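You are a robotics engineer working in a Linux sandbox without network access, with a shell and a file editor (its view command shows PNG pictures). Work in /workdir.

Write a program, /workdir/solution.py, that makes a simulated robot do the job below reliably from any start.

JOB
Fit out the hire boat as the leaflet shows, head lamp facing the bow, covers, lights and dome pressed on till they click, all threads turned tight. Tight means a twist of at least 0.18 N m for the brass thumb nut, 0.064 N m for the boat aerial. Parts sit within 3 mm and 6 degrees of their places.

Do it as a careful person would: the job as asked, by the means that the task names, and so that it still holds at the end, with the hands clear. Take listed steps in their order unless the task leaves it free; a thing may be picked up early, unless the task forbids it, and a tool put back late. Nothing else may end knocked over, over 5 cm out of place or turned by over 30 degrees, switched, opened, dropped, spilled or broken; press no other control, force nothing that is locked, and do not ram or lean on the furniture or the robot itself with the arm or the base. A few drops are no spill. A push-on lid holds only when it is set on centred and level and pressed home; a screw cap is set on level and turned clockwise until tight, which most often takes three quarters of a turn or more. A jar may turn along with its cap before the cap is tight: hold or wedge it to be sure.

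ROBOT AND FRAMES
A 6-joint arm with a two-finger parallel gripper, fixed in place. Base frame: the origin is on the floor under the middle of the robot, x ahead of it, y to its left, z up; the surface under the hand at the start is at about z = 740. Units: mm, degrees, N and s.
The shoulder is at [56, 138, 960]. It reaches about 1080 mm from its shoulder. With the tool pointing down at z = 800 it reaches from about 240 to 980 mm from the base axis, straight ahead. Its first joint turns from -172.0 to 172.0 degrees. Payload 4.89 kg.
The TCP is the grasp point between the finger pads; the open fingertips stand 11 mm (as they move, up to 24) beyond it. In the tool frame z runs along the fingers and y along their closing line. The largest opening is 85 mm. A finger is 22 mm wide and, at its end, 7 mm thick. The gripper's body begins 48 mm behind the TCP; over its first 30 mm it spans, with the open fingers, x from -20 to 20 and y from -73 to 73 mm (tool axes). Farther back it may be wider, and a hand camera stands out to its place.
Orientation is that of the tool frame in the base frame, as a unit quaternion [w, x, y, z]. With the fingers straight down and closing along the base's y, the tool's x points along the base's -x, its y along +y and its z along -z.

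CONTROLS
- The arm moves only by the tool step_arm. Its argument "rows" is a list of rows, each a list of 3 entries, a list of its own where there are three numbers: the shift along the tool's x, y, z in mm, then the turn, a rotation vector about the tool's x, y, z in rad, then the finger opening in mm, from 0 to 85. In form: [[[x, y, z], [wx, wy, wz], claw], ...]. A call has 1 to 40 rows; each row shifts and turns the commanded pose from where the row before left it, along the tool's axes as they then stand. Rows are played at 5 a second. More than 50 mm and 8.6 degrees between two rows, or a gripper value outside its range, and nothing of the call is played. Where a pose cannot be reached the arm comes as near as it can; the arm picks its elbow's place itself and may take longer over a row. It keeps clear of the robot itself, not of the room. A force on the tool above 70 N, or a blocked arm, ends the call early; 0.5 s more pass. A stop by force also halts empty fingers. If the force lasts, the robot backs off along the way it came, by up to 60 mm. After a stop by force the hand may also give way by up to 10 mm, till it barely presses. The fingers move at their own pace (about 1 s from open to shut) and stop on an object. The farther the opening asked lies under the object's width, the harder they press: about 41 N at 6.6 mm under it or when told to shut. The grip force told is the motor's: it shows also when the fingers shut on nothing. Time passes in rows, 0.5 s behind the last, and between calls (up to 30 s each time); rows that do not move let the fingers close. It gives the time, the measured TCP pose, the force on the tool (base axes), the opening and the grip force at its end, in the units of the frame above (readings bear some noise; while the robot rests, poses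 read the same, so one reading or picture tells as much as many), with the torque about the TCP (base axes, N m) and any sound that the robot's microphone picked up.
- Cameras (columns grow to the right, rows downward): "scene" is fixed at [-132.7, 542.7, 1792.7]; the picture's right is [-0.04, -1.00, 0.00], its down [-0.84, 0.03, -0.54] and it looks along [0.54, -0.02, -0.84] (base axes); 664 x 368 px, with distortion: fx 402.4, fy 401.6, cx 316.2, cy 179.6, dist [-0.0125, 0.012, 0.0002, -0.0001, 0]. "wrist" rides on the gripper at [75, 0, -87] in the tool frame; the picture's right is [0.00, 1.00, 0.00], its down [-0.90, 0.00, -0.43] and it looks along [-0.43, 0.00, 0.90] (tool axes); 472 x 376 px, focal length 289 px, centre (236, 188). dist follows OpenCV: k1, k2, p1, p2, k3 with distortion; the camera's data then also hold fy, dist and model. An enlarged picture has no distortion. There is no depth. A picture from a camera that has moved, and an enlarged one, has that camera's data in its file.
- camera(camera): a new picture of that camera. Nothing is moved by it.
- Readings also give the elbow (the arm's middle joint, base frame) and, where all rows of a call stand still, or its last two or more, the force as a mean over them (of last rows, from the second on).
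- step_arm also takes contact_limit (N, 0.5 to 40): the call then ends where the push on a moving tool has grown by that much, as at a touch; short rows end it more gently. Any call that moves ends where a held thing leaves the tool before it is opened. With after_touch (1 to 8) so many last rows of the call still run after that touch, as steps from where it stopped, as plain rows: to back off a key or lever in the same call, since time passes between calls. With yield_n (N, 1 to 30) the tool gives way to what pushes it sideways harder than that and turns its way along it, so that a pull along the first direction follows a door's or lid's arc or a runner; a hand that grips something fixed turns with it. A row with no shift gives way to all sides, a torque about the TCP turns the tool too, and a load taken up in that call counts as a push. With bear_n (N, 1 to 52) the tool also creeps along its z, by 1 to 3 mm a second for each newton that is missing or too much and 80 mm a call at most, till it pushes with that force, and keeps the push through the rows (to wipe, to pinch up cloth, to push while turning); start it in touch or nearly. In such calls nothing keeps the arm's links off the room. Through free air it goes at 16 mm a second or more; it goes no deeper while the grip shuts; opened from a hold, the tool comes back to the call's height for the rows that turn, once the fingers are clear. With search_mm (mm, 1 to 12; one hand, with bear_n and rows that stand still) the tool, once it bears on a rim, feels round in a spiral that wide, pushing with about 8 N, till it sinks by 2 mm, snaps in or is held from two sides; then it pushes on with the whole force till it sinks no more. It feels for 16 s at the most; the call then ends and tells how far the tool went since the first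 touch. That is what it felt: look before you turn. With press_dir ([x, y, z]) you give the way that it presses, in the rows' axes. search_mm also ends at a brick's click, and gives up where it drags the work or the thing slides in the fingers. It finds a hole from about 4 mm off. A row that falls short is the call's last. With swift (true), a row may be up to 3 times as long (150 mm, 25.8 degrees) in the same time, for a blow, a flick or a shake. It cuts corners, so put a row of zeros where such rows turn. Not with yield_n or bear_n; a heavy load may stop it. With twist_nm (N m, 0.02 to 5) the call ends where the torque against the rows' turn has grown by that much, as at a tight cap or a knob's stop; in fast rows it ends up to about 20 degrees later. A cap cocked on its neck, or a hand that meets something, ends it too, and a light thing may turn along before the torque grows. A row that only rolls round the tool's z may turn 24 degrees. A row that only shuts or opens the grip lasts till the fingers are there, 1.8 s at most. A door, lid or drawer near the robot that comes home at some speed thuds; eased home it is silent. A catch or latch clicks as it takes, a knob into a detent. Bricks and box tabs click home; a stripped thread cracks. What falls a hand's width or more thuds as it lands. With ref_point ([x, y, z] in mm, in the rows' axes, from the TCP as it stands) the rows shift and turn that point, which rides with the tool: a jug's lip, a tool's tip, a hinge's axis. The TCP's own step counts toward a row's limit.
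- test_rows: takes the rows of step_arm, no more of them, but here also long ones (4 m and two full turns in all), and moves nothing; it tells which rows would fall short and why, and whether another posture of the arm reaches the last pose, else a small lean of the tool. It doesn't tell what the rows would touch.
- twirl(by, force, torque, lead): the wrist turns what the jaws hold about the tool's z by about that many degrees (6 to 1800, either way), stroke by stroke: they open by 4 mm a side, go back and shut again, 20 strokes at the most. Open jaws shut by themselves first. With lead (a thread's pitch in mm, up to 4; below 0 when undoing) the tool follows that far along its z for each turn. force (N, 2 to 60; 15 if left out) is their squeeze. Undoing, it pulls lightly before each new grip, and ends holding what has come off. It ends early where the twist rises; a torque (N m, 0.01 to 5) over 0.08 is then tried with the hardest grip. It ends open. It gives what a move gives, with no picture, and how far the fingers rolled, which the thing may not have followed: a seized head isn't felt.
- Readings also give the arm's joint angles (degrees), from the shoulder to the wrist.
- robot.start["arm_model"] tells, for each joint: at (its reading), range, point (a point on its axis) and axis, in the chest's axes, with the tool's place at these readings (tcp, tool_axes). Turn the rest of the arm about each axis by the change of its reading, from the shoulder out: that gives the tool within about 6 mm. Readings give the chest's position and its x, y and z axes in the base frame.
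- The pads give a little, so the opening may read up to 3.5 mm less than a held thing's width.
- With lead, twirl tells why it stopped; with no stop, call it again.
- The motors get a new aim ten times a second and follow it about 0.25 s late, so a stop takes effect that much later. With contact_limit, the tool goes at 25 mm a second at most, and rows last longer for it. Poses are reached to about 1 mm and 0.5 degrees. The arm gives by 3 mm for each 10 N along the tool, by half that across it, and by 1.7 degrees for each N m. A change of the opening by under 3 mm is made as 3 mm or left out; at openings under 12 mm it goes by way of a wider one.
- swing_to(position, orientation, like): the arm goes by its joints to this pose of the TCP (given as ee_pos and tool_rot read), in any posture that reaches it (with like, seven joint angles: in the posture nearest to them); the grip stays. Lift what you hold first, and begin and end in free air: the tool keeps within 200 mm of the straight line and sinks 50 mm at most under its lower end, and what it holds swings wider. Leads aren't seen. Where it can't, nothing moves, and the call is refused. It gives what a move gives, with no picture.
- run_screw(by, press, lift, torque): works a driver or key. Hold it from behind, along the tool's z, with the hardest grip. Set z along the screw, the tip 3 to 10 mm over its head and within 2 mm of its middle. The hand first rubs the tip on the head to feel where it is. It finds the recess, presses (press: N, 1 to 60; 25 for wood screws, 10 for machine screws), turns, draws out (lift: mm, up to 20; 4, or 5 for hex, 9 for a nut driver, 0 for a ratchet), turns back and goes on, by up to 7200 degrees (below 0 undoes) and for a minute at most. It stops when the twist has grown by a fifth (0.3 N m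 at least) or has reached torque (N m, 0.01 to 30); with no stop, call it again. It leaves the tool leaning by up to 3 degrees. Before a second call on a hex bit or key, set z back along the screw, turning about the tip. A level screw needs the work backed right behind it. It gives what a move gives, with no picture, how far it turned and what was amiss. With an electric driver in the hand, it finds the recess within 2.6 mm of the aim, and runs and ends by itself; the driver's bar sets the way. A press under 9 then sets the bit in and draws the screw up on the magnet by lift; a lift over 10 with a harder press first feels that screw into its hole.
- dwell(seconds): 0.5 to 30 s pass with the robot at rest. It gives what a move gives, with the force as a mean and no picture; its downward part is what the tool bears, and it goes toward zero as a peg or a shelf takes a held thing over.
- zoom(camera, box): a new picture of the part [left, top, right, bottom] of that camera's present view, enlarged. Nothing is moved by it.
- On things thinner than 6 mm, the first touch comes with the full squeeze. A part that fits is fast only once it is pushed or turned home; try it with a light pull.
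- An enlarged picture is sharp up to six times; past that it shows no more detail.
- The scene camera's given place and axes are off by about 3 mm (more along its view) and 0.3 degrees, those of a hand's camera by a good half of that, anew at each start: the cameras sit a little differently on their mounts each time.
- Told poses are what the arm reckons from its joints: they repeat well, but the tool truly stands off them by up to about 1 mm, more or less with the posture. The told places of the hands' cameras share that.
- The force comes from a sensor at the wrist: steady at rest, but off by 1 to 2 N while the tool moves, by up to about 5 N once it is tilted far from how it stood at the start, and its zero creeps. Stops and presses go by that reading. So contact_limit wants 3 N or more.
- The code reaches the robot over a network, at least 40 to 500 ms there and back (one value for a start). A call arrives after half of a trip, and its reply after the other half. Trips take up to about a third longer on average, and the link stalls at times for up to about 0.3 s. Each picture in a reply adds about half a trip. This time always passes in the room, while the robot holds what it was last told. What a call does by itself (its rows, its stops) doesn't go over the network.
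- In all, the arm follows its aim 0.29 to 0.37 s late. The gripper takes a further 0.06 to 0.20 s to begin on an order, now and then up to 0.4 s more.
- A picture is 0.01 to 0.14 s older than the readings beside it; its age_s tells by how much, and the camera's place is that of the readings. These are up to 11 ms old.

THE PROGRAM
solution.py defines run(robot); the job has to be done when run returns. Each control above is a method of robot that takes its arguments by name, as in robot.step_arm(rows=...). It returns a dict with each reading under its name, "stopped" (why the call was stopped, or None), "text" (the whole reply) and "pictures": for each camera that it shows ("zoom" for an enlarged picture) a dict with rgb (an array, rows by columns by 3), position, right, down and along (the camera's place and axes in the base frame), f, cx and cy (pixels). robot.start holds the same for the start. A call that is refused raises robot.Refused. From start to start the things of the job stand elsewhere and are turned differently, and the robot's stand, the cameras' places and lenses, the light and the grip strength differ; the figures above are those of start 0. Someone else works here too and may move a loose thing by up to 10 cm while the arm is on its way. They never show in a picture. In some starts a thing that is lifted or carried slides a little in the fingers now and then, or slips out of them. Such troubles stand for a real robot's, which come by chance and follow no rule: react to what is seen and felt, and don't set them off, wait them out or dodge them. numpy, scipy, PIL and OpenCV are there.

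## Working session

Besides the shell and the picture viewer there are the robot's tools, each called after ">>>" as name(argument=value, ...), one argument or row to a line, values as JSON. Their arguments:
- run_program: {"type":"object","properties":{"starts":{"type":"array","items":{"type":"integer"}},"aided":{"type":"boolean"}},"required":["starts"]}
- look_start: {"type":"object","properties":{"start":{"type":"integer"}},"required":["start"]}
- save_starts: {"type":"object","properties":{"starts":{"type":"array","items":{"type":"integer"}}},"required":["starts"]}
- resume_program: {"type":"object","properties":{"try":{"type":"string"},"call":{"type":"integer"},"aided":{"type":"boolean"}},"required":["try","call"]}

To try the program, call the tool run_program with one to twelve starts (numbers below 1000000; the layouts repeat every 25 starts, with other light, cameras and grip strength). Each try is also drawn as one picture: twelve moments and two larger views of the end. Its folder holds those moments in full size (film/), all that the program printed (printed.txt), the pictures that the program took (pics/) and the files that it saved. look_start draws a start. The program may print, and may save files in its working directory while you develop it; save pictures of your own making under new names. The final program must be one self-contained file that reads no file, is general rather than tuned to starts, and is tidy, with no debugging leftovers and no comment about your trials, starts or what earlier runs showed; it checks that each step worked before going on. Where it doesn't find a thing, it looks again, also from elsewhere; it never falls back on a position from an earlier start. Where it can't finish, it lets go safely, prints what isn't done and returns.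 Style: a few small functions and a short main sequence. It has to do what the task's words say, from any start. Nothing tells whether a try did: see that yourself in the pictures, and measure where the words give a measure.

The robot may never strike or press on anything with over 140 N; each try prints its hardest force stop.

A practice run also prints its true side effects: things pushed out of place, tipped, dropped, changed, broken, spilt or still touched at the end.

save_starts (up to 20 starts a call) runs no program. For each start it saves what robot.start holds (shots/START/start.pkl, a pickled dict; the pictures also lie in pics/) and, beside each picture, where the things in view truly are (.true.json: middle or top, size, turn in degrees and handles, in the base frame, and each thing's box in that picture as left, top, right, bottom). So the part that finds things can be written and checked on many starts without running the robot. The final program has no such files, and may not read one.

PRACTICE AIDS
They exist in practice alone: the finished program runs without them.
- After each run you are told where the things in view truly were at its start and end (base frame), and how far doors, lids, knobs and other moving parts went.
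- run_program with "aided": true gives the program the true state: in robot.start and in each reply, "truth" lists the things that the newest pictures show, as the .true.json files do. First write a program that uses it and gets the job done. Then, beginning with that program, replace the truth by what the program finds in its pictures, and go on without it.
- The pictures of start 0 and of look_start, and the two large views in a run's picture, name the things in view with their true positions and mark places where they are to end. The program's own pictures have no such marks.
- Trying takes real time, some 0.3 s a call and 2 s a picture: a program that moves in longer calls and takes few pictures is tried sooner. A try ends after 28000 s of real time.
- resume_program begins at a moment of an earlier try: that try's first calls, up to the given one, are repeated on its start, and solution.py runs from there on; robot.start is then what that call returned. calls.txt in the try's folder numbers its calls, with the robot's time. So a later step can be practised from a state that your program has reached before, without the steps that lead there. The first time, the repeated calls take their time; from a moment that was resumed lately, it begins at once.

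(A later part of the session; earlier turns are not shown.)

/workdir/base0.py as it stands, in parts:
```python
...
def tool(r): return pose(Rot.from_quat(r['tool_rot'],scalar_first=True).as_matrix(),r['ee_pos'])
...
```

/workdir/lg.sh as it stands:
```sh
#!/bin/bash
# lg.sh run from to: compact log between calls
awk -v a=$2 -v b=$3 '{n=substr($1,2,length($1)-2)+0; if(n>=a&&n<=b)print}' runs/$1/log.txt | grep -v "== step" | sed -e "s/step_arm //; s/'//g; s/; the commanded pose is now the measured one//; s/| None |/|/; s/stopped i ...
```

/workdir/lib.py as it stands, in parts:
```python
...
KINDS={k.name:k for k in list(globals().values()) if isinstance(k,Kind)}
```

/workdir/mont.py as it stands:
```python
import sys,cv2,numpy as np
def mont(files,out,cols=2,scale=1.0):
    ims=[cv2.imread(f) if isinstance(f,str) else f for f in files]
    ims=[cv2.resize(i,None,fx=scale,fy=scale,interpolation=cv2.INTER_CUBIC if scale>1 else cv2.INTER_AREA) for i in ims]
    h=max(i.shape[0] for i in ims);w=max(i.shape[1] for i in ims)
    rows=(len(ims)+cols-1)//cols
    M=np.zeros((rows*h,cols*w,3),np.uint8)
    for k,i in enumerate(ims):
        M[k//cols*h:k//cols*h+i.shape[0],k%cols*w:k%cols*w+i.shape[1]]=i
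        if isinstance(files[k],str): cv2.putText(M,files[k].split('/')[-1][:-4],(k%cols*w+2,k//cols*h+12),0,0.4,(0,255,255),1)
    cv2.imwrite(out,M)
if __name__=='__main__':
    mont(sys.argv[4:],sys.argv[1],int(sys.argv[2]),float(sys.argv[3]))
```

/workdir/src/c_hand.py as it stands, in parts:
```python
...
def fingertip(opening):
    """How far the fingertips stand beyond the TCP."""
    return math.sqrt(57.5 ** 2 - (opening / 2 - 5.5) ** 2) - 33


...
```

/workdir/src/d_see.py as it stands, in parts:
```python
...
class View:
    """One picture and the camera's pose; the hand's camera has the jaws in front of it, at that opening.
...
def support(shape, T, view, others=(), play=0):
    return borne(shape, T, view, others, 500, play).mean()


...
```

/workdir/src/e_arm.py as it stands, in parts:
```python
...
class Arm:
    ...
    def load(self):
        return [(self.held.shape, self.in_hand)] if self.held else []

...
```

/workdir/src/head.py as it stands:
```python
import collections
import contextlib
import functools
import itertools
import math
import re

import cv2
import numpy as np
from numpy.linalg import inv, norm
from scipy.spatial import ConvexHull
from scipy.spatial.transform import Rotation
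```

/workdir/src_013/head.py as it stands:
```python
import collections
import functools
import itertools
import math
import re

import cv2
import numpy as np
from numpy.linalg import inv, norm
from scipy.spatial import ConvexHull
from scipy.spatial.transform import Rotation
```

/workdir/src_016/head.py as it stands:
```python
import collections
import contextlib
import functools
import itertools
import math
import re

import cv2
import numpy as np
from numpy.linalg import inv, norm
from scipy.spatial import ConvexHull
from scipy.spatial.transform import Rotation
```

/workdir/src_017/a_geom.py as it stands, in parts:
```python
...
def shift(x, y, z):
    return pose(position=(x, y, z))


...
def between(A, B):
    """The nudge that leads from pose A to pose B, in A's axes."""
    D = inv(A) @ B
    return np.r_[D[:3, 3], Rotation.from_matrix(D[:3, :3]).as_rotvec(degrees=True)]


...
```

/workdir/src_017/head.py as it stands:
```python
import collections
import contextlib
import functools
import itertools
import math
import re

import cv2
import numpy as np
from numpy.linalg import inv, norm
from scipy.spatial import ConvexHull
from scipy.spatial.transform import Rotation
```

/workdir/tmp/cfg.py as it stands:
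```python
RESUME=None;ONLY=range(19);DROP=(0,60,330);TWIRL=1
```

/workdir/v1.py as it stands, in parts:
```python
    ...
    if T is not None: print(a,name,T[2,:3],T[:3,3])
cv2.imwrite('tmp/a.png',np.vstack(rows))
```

```bash
cd /workdir; python3 - <<'E'
from lib import *
ims=[]
for r,ns in (('017_start50',(739,743,747,751)),('017_start51',(1045,1049,1053)),('017_start53',(709,))):
  for n in ns:
    for f in glob.glob(f'runs/{r}/ov/{n:04d}_*.png'):
        im=cv2.imread(f);im=cv2.resize(im,(472,376),interpolation=cv2.INTER_CUBIC);cv2.putText(im,f.split('/')[-1],(5,20),0,.6,(255,255,255),2);ims.append(im)
mont(ims,'tmp/a.png',4)
E
./lg.sh 017_start50 722 770
```

```text
[724] dome up at [1022. 219. 741.] mount tilt 15 w 36 cost 13 skew 0 clock 1564.9 real 2507
[728] !! pick it lies otherwise than planned for w [31.5, 55.6, 55.6]
[728] dome up at [1023. 219. 741.] mount tilt 15 w 36 cost 15 skew 0 clock 1570.6 real 2512
[739] gauge* [ 0.5 -0.1 0.2 -0. 0. -0. ] sup 0.85 w 35.3
[743] gauge [-2.9 -0.4 2.5 -0. 8.2 -0. ] sup 0.91 w 35.3
[744] hull [ 1.1 -0.7 -0.7 0. 0.1 -0. ] sup 0.88
[747] gauge [-3.8 0.1 3.8 -0. 0. -0. ] sup 0.53 w 35.3
[751] gauge [-1.1 0.2 1.2 -0. 0. -0. ] sup 0.61 w 35.3
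[755] gauge [ 3.2 0.3 -3.5 -0. 0. -0. ] sup 0.61 w 35.3
[758] {cl: 5} dz=5.2 F [0.2, -1.4, 1.7] w 35.3 | row 7: CONTACT | 
[759] {bear_n: 16} dz=5.0 F [0.6, -4.2, 15.9] w 35.3 | 
[760] {bear_n: 24} dz=-0.4 F [4.5, -3.8, 9.1] w 35.3 | 
[761] {bear_n: 32} dz=-3.1 F [5.1, -9.2, 31.2] w 35.3 | heard: snap
[762] {bear_n: 1} dz=-3.1 F [6.7, -4.0, 1.8] w 35.3 | 
[768] end clock 1620.0 real 2582.7527441978455
```

View /workdir/tmp/a.png

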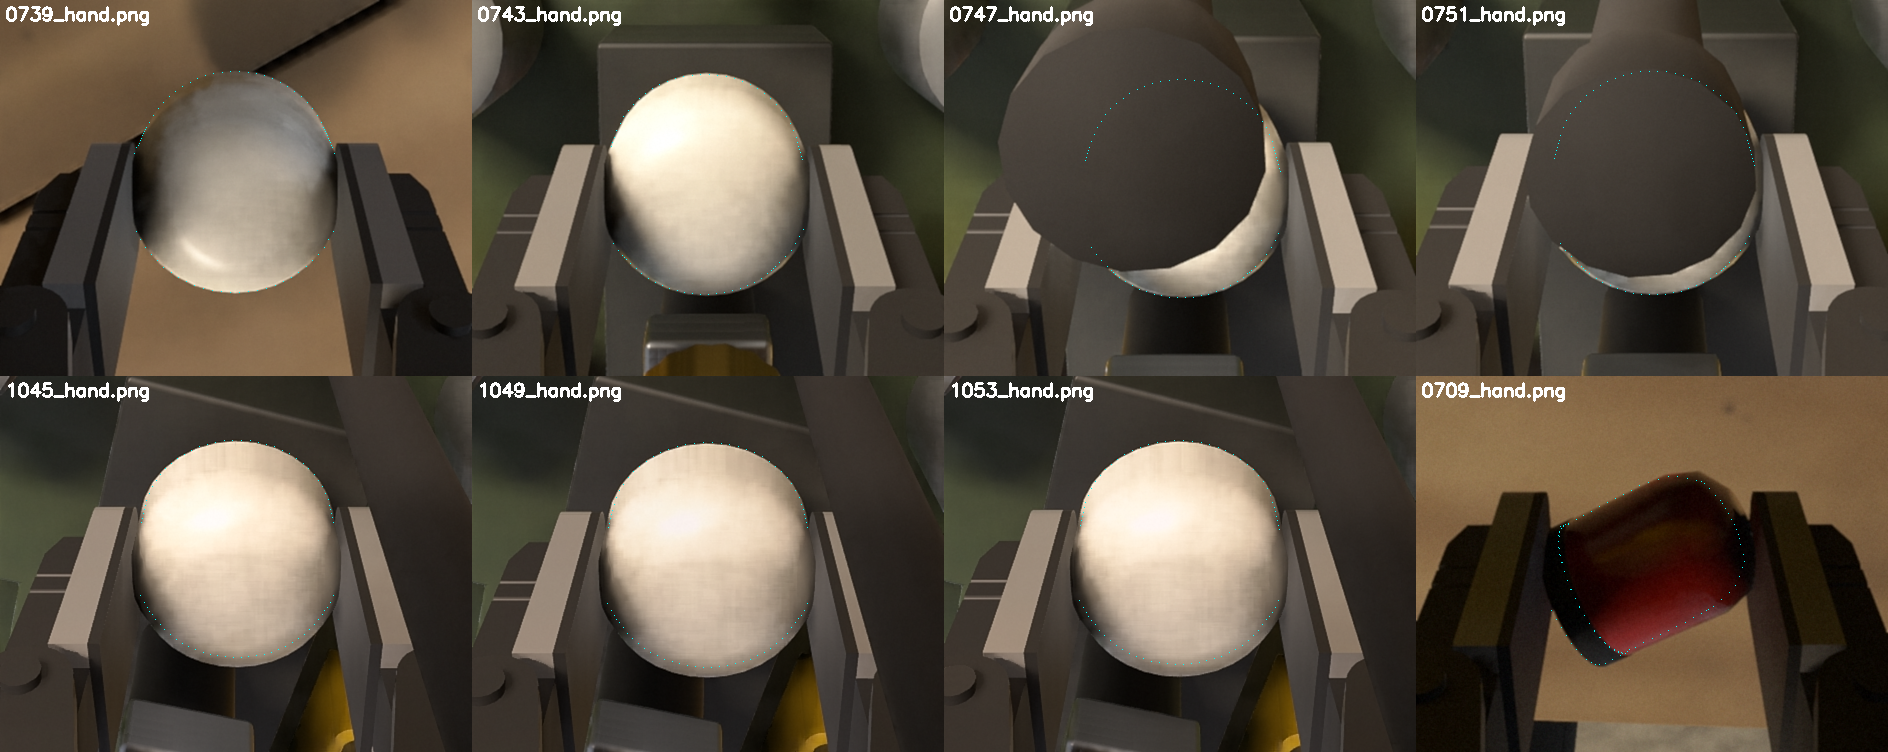

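```bash
cd /workdir; cat > w8.py <<'E'
from lib import *
R=[]
for f in sorted(glob.glob(f'runs/{sys.argv[1]}/dat/*_hand.pkl')):
    p,c,name,b,a,width,star=pickle.load(open(f,'rb'));v=View(p,c,width);k=KINDS[name]
    P=shift(0,0,fingertip(width)-8);d=between(P,a@inv(b)@P)
    if norm(d[:3])>1.5 or abs(d[3:]).max()>2.5:
        s0,s1=(support(k.shape,v.tool@X,v) for X in (b,a))
        if s1<s0+.12 and name!='hopper': print(f.split('/')[1][-2:],f[-13:-9],name,d,'%.2f -> %.2f'%(s0,s1))
E
python3 w8.py '017_*'
```

```text
50 0303 handle [ 1.04  0.06 -1.13  0.    0.   -0.01] 0.86 -> 0.86
50 0400 aerial [-0.43 -0.05  1.82  0.    0.    0.  ] 0.86 -> 0.83
50 0567 green light [ 1.   -0.04 -2.02  0.   -0.    0.  ] 0.85 -> 0.96
50 0666 red light [ 1.5   0.03 -1.52 -0.   -0.   -0.  ] 0.90 -> 0.95
50 0701 red light [ 0.69  0.03 -1.45  0.    0.    0.  ] 0.92 -> 0.97
50 0743 dome [-2.86 -0.4   2.49 -0.    8.16 -0.  ] 0.97 -> 0.91
50 0747 dome [-3.78  0.1   3.81 -0.    0.   -0.  ] 0.48 -> 0.53
50 0751 dome [-1.06  0.16  1.2  -0.    0.   -0.  ] 0.59 -> 0.61
50 0755 dome [ 3.18  0.27 -3.53 -0.    0.   -0.  ] 0.58 -> 0.61
51 0398 handle [-1.22 -0.05 -1.37 -0.   -0.    0.01] 0.88 -> 0.91
51 0401 handle [-0.07 -0.01  1.95  0.   -0.   -0.  ] 0.81 -> 0.87
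51 1045 dome [-1.85  0.1   4.33 -0.    0.    0.  ] 0.98 -> 0.80
53 0362 handle [-1.77 -0.24 -0.47 -0.   -0.   -0.02] 0.83 -> 0.91
53 0467 aerial [-4.31 -0.05  3.31  0.    1.41  0.  ] 0.73 -> 0.81
53 0474 aerial [-0.5   0.02  1.56  0.   -0.   -0.  ] 0.67 -> 0.68
53 0775 red light [-1.08  0.02  2.05  0.    0.    0.  ] 0.85 -> 0.90
53 0779 red light [ 1.69 -0.02 -3.17 -0.    0.   -0.  ] 0.86 -> 0.95
54 0574 green light [ 1.24 -0.2  -0.91  0.   -0.    0.  ] 0.93 -> 0.97
55 0361 handle [-1.89  0.02 -0.7  -0.   -0.   -0.01] 0.81 -> 0.89
56 0805 aerial [-1.22 -0.31  1.96 -0.    0.    0.  ] 0.78 -> 0.87
56 1258 green light [-0.05  0.   -0.45 -0.    2.81  0.  ] 0.92 -> 0.94
57 0643 head lamp [-0.34  0.03  0.24 -0.    2.62 -0.  ] 0.92 -> 0.96
58 0491 aerial [-0.52  0.08  1.6   0.01  0.    0.  ] 0.84 -> 0.87
59 0476 handle [ 1.01  0.04 -1.41  0.   -0.    0.  ] 0.86 -> 0.89
59 0574 aerial [-0.25 -0.1   1.52  0.   -0.    0.  ] 0.70 -> 0.70
60 0148 drive motor [ 1.1  -0.04 -1.03  0.   -0.   -0.  ] 0.94 -> 0.94
60 0511 aerial [-1.15 -0.02  1.46 -0.   -0.    0.  ] 0.89 -> 0.88
```

```bash
cd /workdir && ls && wc -l src/* && cat build.sh mk.sh
```

```text
base0.py
build.sh
c1.py
c2.py
c3.py
c4.py
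c5.py
c6.py
c7.py
dbg.py
dev.py
e1.py
e2.py
e3.py
e4.py
ed.py
lg.sh
lib.py
m1.py
m2.py
m3.py
m4.py
m5.py
m6.py
meas.py
mfit.py
mfit2.py
mk.sh
mont.py
p1.py
p2.py
p3.py
p4.py
pics
runs
shots
sm.sh
solution.py
sq.py
src
src_013
src_016
src_017
st.py
start0
t1.py
t2.py
t3.py
t4.py
t5.py
t6.py
t7.py
t8.py
t9.py
tmp
u1.py
u2.py
u3.py
u4.py
u5.py
u6.py
u7.py
u8.py
v1.py
w1.py
w2.py
w3.py
w4.py
w5.py
w6.py
w7.py
w8.py
x1.py
  173 src/a_geom.py
  158 src/b_models.py
   58 src/c_hand.py
  284 src/d_see.py
  146 src/e_arm.py
  195 src/f_world.py
  236 src/g_plan.py
  325 src/h_work.py
   14 src/head.py
 1589 total
#!/bin/bash
# build.sh extra...: solution.py from the sources plus extra files
cd /workdir; python3 - "$@" <<'P'
import sys,glob
fs=sorted(glob.glob('src/[a-z]_*.py'))+sys.argv[1:]
open('solution.py','w').write(open('src/head.py').read()+'\n\n'.join(open(f).read() for f in fs))
P
python3 -c "import ast;ast.parse(open('/workdir/solution.py').read())"
#!/bin/bash
# mk.sh [only] [try step]: development build
cd /workdir; L=${1:-range(19)}; R=None
if [ -n "$2" ]; then C=$(grep "== step $3 begins" runs/$2/log.txt | sed 's/.*call //'); R="('$2',$3,$C)"; echo "resume $2 call $C"; fi
echo "RESUME=$R;ONLY=$L;DROP=${DROP:-(0,60,330)};TWIRL=${TWIRL:-1}" > tmp/cfg.py; ./build.sh dbg.py tmp/cfg.py
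```

```bash
cd /workdir && cat src/h_work.py
```

```text
# ---------------------------------------------------------------- handling

SLIDES = [(0, 6, 0), (0, 12, 0), (6, 2, 0), (-6, 2, 0), (0, 3, 10), (0, 3, -10)]


def sighting(arm, kind, T):
    """An enlarged picture of a thing that is expected at that pose."""
    return arm.look(moved(T, kind.shape.middle), kind.shape.radius * 1.15 + 8)


def confirm(arm, world, thing):
    """Check from here that the thing and its neighbours are where they were seen, and sharpen its pose."""
    missing = world.missing()
    review(world, arm.look())
    if thing.pose is not None:
        score, T = match(thing.kind, thing.pose, [sighting(arm, thing.kind, thing.pose)], world.bodies([thing]), 0.1)
        if score > 0.3 and norm(between(thing.pose, T)[3:]) < 90:
            thing.pose = T
        elif not thing.vouched:
            thing.lose()
    if world.missing() != missing:
        raise Trouble("something isn't where it was seen")


def pick(arm, world, thing, grip):
    """Take the thing by that grip and lift it."""
    planned, arm.opening = thing.pose, opening_for(world, thing, grip)[1]
    travel(arm, world, *backed(planned @ grip.entry, STAND_OFF))
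    confirm(arm, world, thing)
    above, tool, opening = arm.tool, thing.pose @ grip.entry, opening_for(world, thing, grip)[1]
    if opening is None or abs(between(above @ shift(0, 0, STAND_OFF), tool)).max() > 20:
        raise Trouble("it lies otherwise than planned for")
    arm.opening = opening
    clear = min(STAND_OFF, fingertip(opening) + 12 - bottom(thing.shape, inv(grip.entry)))
    thing.lose()
    thing.failed_grips.append(grip.entry)
    if arm.follow(backed(tool, clear), pace=25) or arm.follow([tool], pace=4, contact_limit=5):
        arm.follow([*backed(arm.tool, clear), above], pace=25)
        raise Trouble("the fingers met something")
    arm.follow([tool])
    arm.grip(0)
    if not max(grip.width - 4.5, 1) < arm.width < span(thing.kind, grip) + 3:
        arm.grip(opening)
        arm.follow([above], pace=25)
        raise Trouble("the fingers did not close on it")
    arm.held, arm.hold, arm.in_hand = thing, grip._replace(width=max(grip.width, arm.width)), inv(grip.tool)
    arm.follow([[T for T in lifted(arm.tool, 0, 10, 20, 40, 60) if joints_for(T, 3) is not None][-1]], pace=10)
    if thing.kind is LAMP and not grip.skew:
        face_lamp(arm, world)
    view = gauge(arm, world, [inv(grip.entry)] if grip.skew else [])
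    if support(thing.kind.shape, view.tool @ arm.in_hand, view) < 0.4 and len(thing.failed_grips) < 3:
        set_down(arm, tool)
        raise Trouble("it can't be made out in the fingers")
    thing.failed_grips.pop()


def gauge(arm, world, also=()):
    """Measure in a picture how the thing sits in the fingers; it may also sit in one of the given poses."""
    shape, pads, others = arm.held.kind.shape, shift(0, 0, fingertip(arm.width) - 8), world.bodies()
    view, roll = sighting(arm, arm.held.kind, arm.tool @ arm.in_hand), 0.02 if arm.hold.width > 5 else 0.5

    def fitted(start, pitch, handicap):
        def place(x, _=None):
            return view.tool @ pads @ nudge(x) @ inv(pads) @ start
        T = place(fit(shape, [view], place, (4, 0.5, 3, roll, pitch, 0.02), (4, 3, 2, 1.5, 1), others))
        return support(shape, T, view, others) - handicap, inv(view.tool) @ T
    fits = [(0.3, arm.in_hand), *(fitted(start, pitch, pitch / 150) for start in (arm.in_hand, *also) for pitch in (0.01, 5))]
    if max(score for score, _ in fits) < 0.75:
        fits += [fitted(pads @ nudge((x, 0, z, 0, pitch, 0)) @ inv(pads) @ arm.in_hand, 5, 0.1) for x, z, pitch in SLIDES]
    arm.in_hand = max(fits, key=lambda pair: pair[0])[1]
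    return view


def face_lamp(arm, world):
    """Tell the held lamp's front from its back by whether the camera sees the lenses."""
    ahead, aside, _ = (inv(arm.in_hand) @ CAMERA)[:3, 3]
    if abs(ahead) > 30 > abs(aside):
        arm.in_hand = arm.in_hand @ turn("z", 180 * (ahead > 0))
        view = gauge(arm, world)
        if support(Shape(LENSES), view.tool @ arm.in_hand @ turn("z", 180), view) > 0.4:
            arm.in_hand = arm.in_hand @ turn("z", 180)


def relocate(arm, world):
    """Fit the hull anew to a picture from here, which takes out the arm's own errors."""
    view = arm.look()
    view.margin, others = 2.5, world.bodies([BOAT]) + [(shape, view.tool @ T) for shape, T in arm.load()]
    for reaches in ((), (12, 8, 5), (40, 25, 15, 8, 5)):
        hull = settle(BOAT, level(world.hull, BENCH + DECK), [view], others, reaches)
        spread = np.array((1.5, 1.5, 1, 0.15, 0.15, 0.4)) * (2 if reaches else 1)
        hull = hull @ nudge(fit(HULL_TOP, [view], lambda x, _: hull @ nudge(x), spread, (4, 3, 2, 1.5), others))
        if support(HULL_TOP, hull, view, others) > 0.45:
            world.hull = hull
            return
    raise Trouble("the hull isn't where it was seen")


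def let_go(arm):
    arm.held = None
    arm.grip(released(arm.hold.width))


def withdraw(arm):
    """Draw the fingers back; a hand that leans far goes out nearly level, from under what juts out."""
    way = -arm.tool[:3, 2] * (1, 1, 0.3 if lean(arm.tool) > 50 else 1)
    arm.follow([shift(*25 * way) @ arm.tool], pace=10)
    arm.follow(backed(arm.tool, 55))


def set_down(arm, tool):
    """Lower the held thing till it bears, with the tool at about that pose, and let go of it."""
    if not arm.follow(lifted(tool, 5), pace=5, contact_limit=7):
        arm.follow(lifted(tool, -10), pace=1, contact_limit=3)
    let_go(arm)
    withdraw(arm)


def bring(arm, world, targets, hover, leeway):
    """Carry the held thing to that height over the best of the targets, and return that target.

    Where it has slid in the fingers by less than the leeway, the room for the grip as planned will do.
    """
    for in_hand in (arm.in_hand, inv(arm.hold.tool)):
        target = placing(world, arm.held, in_hand, arm.hold.width, targets, hover)[1]
        if target is not None and abs(between(in_hand, arm.in_hand)).max() < leeway:
            travel(arm, world, *lifted(target @ inv(arm.in_hand), hover))
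            return target
    raise Trouble("it can't be set down as it is held")


def park(arm, world, rotation):
    """Set the held thing down on the bench, turned like that, and see how it has come to lie."""
    thing = arm.held
    target = bring(arm, world, parking(world, thing, thing.last_seen, rotation), 30, 25)
    gauge(arm, world)
    set_down(arm, target @ inv(arm.in_hand))
    thing.last_seen, thing.failed_grips = moved(target, thing.shape.middle), []
    examine(arm, world, thing, target)
    thing.vouched = False


def drag(arm, world, thing):
    """Draw a thing that can't be gripped out to a freer place, with the closed fingers bearing on its top."""
    tool, way = dragging(world, thing) or (None, None)
    if tool is None:
        raise Trouble("there is no way to take it")
    planned, arm.opening = thing.pose, 0
    travel(arm, world, *backed(tool, STAND_OFF))
    confirm(arm, world, thing)
    if abs(between(planned, thing.pose)).max() > 4:
        raise Trouble("it lies otherwise than planned for")
    thing.lose()
    arm.follow(backed(tool, 15), pace=25)
    arm.follow([tool, *lifted(tool, -5)], pace=1, contact_limit=3)
    arm.follow([shift(*way) @ arm.tool], pace=4, bear_n=6, press_dir=(-arm.tool[2, :3]).tolist())
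    withdraw(arm)


def blindness(arm, world, T):
    """The cost of what the camera would miss of the held part and of the deck, with the part at that pose."""
    view = View(arm.lens, arm.correction, arm.width, T @ inv(arm.in_hand))
    others, shape = world.bodies([BOAT]), arm.held.kind.shape
    shown, whole = (len(view.edges(shape, T, bodies, 5000)[0]) for bodies in (others, ()))
    normals = view.edges(HULL_TOP, world.hull, [*others, (shape, T)], 5000)[2]
    return 40 * (1 - shown / max(whole, 1)) + 400 / (np.linalg.eigvalsh(normals.T @ normals)[0] + 10)


def align(arm, world, seat, height):
    """Bring the held part to that height over its seat; returns the tool's pose with the part seated."""
    for _ in range(4):
        gauge(arm, world)
        relocate(arm, world)
        tool = world.hull @ seat @ inv(arm.in_hand)
        error = between(arm.tool @ arm.in_hand, shift(0, 0, height) @ world.hull @ seat)
        arm.follow(lifted(tool, height), pace=10)
        if norm(error[:2]) < 0.6 and abs(error[2]) < 3 and norm(error[3:]) < 0.8:
            break
    return tool


def lower(arm, tool, step):
    """Whether the part gets down to its seat with the tool at that pose; where it bears early, push or feel for the way in."""
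    def height():
        return arm.tool[2, 3] - tool[2, 3]
    arm.follow(lifted(tool, -3), pace=3, contact_limit=5)
    for attempt in range(3):
        if height() > step.slack:
            arm.bear(10, **({} if attempt == 0 and height() < step.entry - 10 else {"search_mm": 3.5}))
            arm.bear(1)
            arm.follow(lifted(arm.tool, -3 - height()), pace=2, contact_limit=5)
    return height() < step.slack


def upright_at(arm, point):
    """The tool's pose at that point with the fingers straight down, headed as they are now."""
    return shift(*point) @ turn("z", heading(arm.tool[:, 1]) - 90) @ DOWN


def press(arm, forces):
    """Push ever harder till a click is heard, then ease off."""
    for force in forces:
        if not arm.clicked:
            arm.bear(force)
    arm.bear(1)


def click(arm, world, thing):
    """Press the part home: while it is held, then if need be with the fingertips on its top."""
    press(arm, (16, 24, 32))
    let_go(arm)
    withdraw(arm)
    tool = upright_at(arm, moved(world.hull @ thing.seat, (0, 0, thing.shape.high[2] + fingertip(0))))
    for _ in range(2):
        if not arm.clicked:
            arm.grip(0)
            arm.follow(lifted(tool, 12), pace=20)
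            arm.follow(lifted(tool, -4), pace=2, contact_limit=5)
            press(arm, (30, 42, 52, 52))
            withdraw(arm)
            relocate(arm, world)
    if not arm.clicked:
        raise Trouble("no click was heard")


def tighten(arm, twist):
    """Turn the part, from straight above its axis, till the twist rises at once on a further try."""
    axis = moved(arm.tool @ arm.in_hand, (0, 0, inv(arm.in_hand)[2, 3]))
    let_go(arm)
    arm.follow([upright_at(arm, axis)], pace=2)
    for _ in range(8):
        reply = arm.robot.twirl(by=1080, force=20, torque=1.5 * twist, lead=0.8)
        tight = "twist" in (arm.note(reply) or "") and float(re.search(r"rolled: (\S+)", reply["text"])[1]) < 60
        if tight:
            break
    let_go(arm)
    withdraw(arm)
    if not tight:
        raise Trouble("it doesn't get tight")


def seated(arm, world, thing):
    """Whether pictures show the part on its seat: one from here, or else others from close by."""
    T, shape, others = world.hull @ thing.seat, thing.kind.shape, world.bodies([thing])
    close = (view for side in (0, 120, 240) for view in look_at(arm, world, moved(T, shape.middle), 300, 30, side, shape.radius + 20))
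    for view in itertools.chain([sighting(arm, thing.kind, T)], close):
        offset = fit(shape, [view], lambda x, _: shift(*x) @ T, (1, 1, 1), (3, 2, 1.5, 1), others)
        if norm(offset) < 6 and support(shape, shift(*offset) @ T, view, others) > 0.35:
            return True
    return False


def mount(arm, world, step):
    """Put the held part on its seat and fix it there."""
    thing, hover = arm.held, step.entry + 25
    targets = [(blindness(arm, world, shift(0, 0, step.entry + 6) @ T), T) for _, T in seats(world, step)]
    seat = inv(world.hull) @ bring(arm, world, targets, hover, 5)
    for _ in range(2):
        tool, arm.clicked = align(arm, world, seat, step.entry + 6), False
        if lower(arm, tool, step):
            break
        arm.follow(lifted(arm.tool, tool[2, 3] + hover - arm.tool[2, 3]), pace=8)
    else:
        raise Trouble("it doesn't go in")
    thing.seat = seat
    if step.twist:
        tighten(arm, step.twist)
    elif step.click:
        click(arm, world, thing)
    else:
        let_go(arm)
        withdraw(arm)
    if not seated(arm, world, thing):
        thing.seat, thing.last_seen = None, (world.hull @ seat)[:3, 3]
        raise Trouble("it isn't on its seat")


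def do_step(arm, world, step):
    """Find the step's part, bring it within easy reach and upright if need be, and mount it."""
    troubles = collections.Counter()
    for _ in range(20):
        try:
            if arm.held:
                park(arm, world, arm.tool @ arm.in_hand)
            check_hull(arm, world)
            search(arm, world, [step.kind])
            thing, grip, rotation = plan(arm, world, step)
            if grip is None:
                drag(arm, world, thing)
                continue
            pick(arm, world, thing, grip)
            if rotation is None:
                return mount(arm, world, step)
            park(arm, world, rotation)
        except (Trouble, arm.robot.Refused) as trouble:
            print(f"{step.kind.name}: {trouble}")
            troubles[str(trouble)] += 1
            if max(troubles.values()) > 5 or sum(thing.seat is not None for thing in world.things) > STEPS.index(step):
                raise
    raise Trouble("too many tries")


def stand_clear(arm, world):
    """Set down what is still held, and raise the hand."""
    with contextlib.suppress(Trouble):
        if arm.held:
            park(arm, world, arm.tool @ arm.in_hand)
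    with contextlib.suppress(Trouble):
        if arm.held:
            set_down(arm, shift(0, 0, BENCH - arm.tool[2, 3]) @ arm.tool)
    arm.follow([arm_frames(q)[2] for q in ascent(arm.joints, [(hand(85), np.eye(4))], BENCH + 280)])


def run(robot):
    arm, world, todo = Arm(robot), World(), list(STEPS)
    try:
        find_boat(arm, world)
        calibrate(arm, world)
        survey(arm, world)
        search(arm, world, [step.kind for step in STEPS])
        while todo:
            do_step(arm, world, todo[0])
            todo.pop(0)
    except (Trouble, robot.Refused) as trouble:
        print(f"Stopped: {trouble}. Not done: {', '.join(step.kind.name for step in todo)}.")
    stand_clear(arm, world)
```

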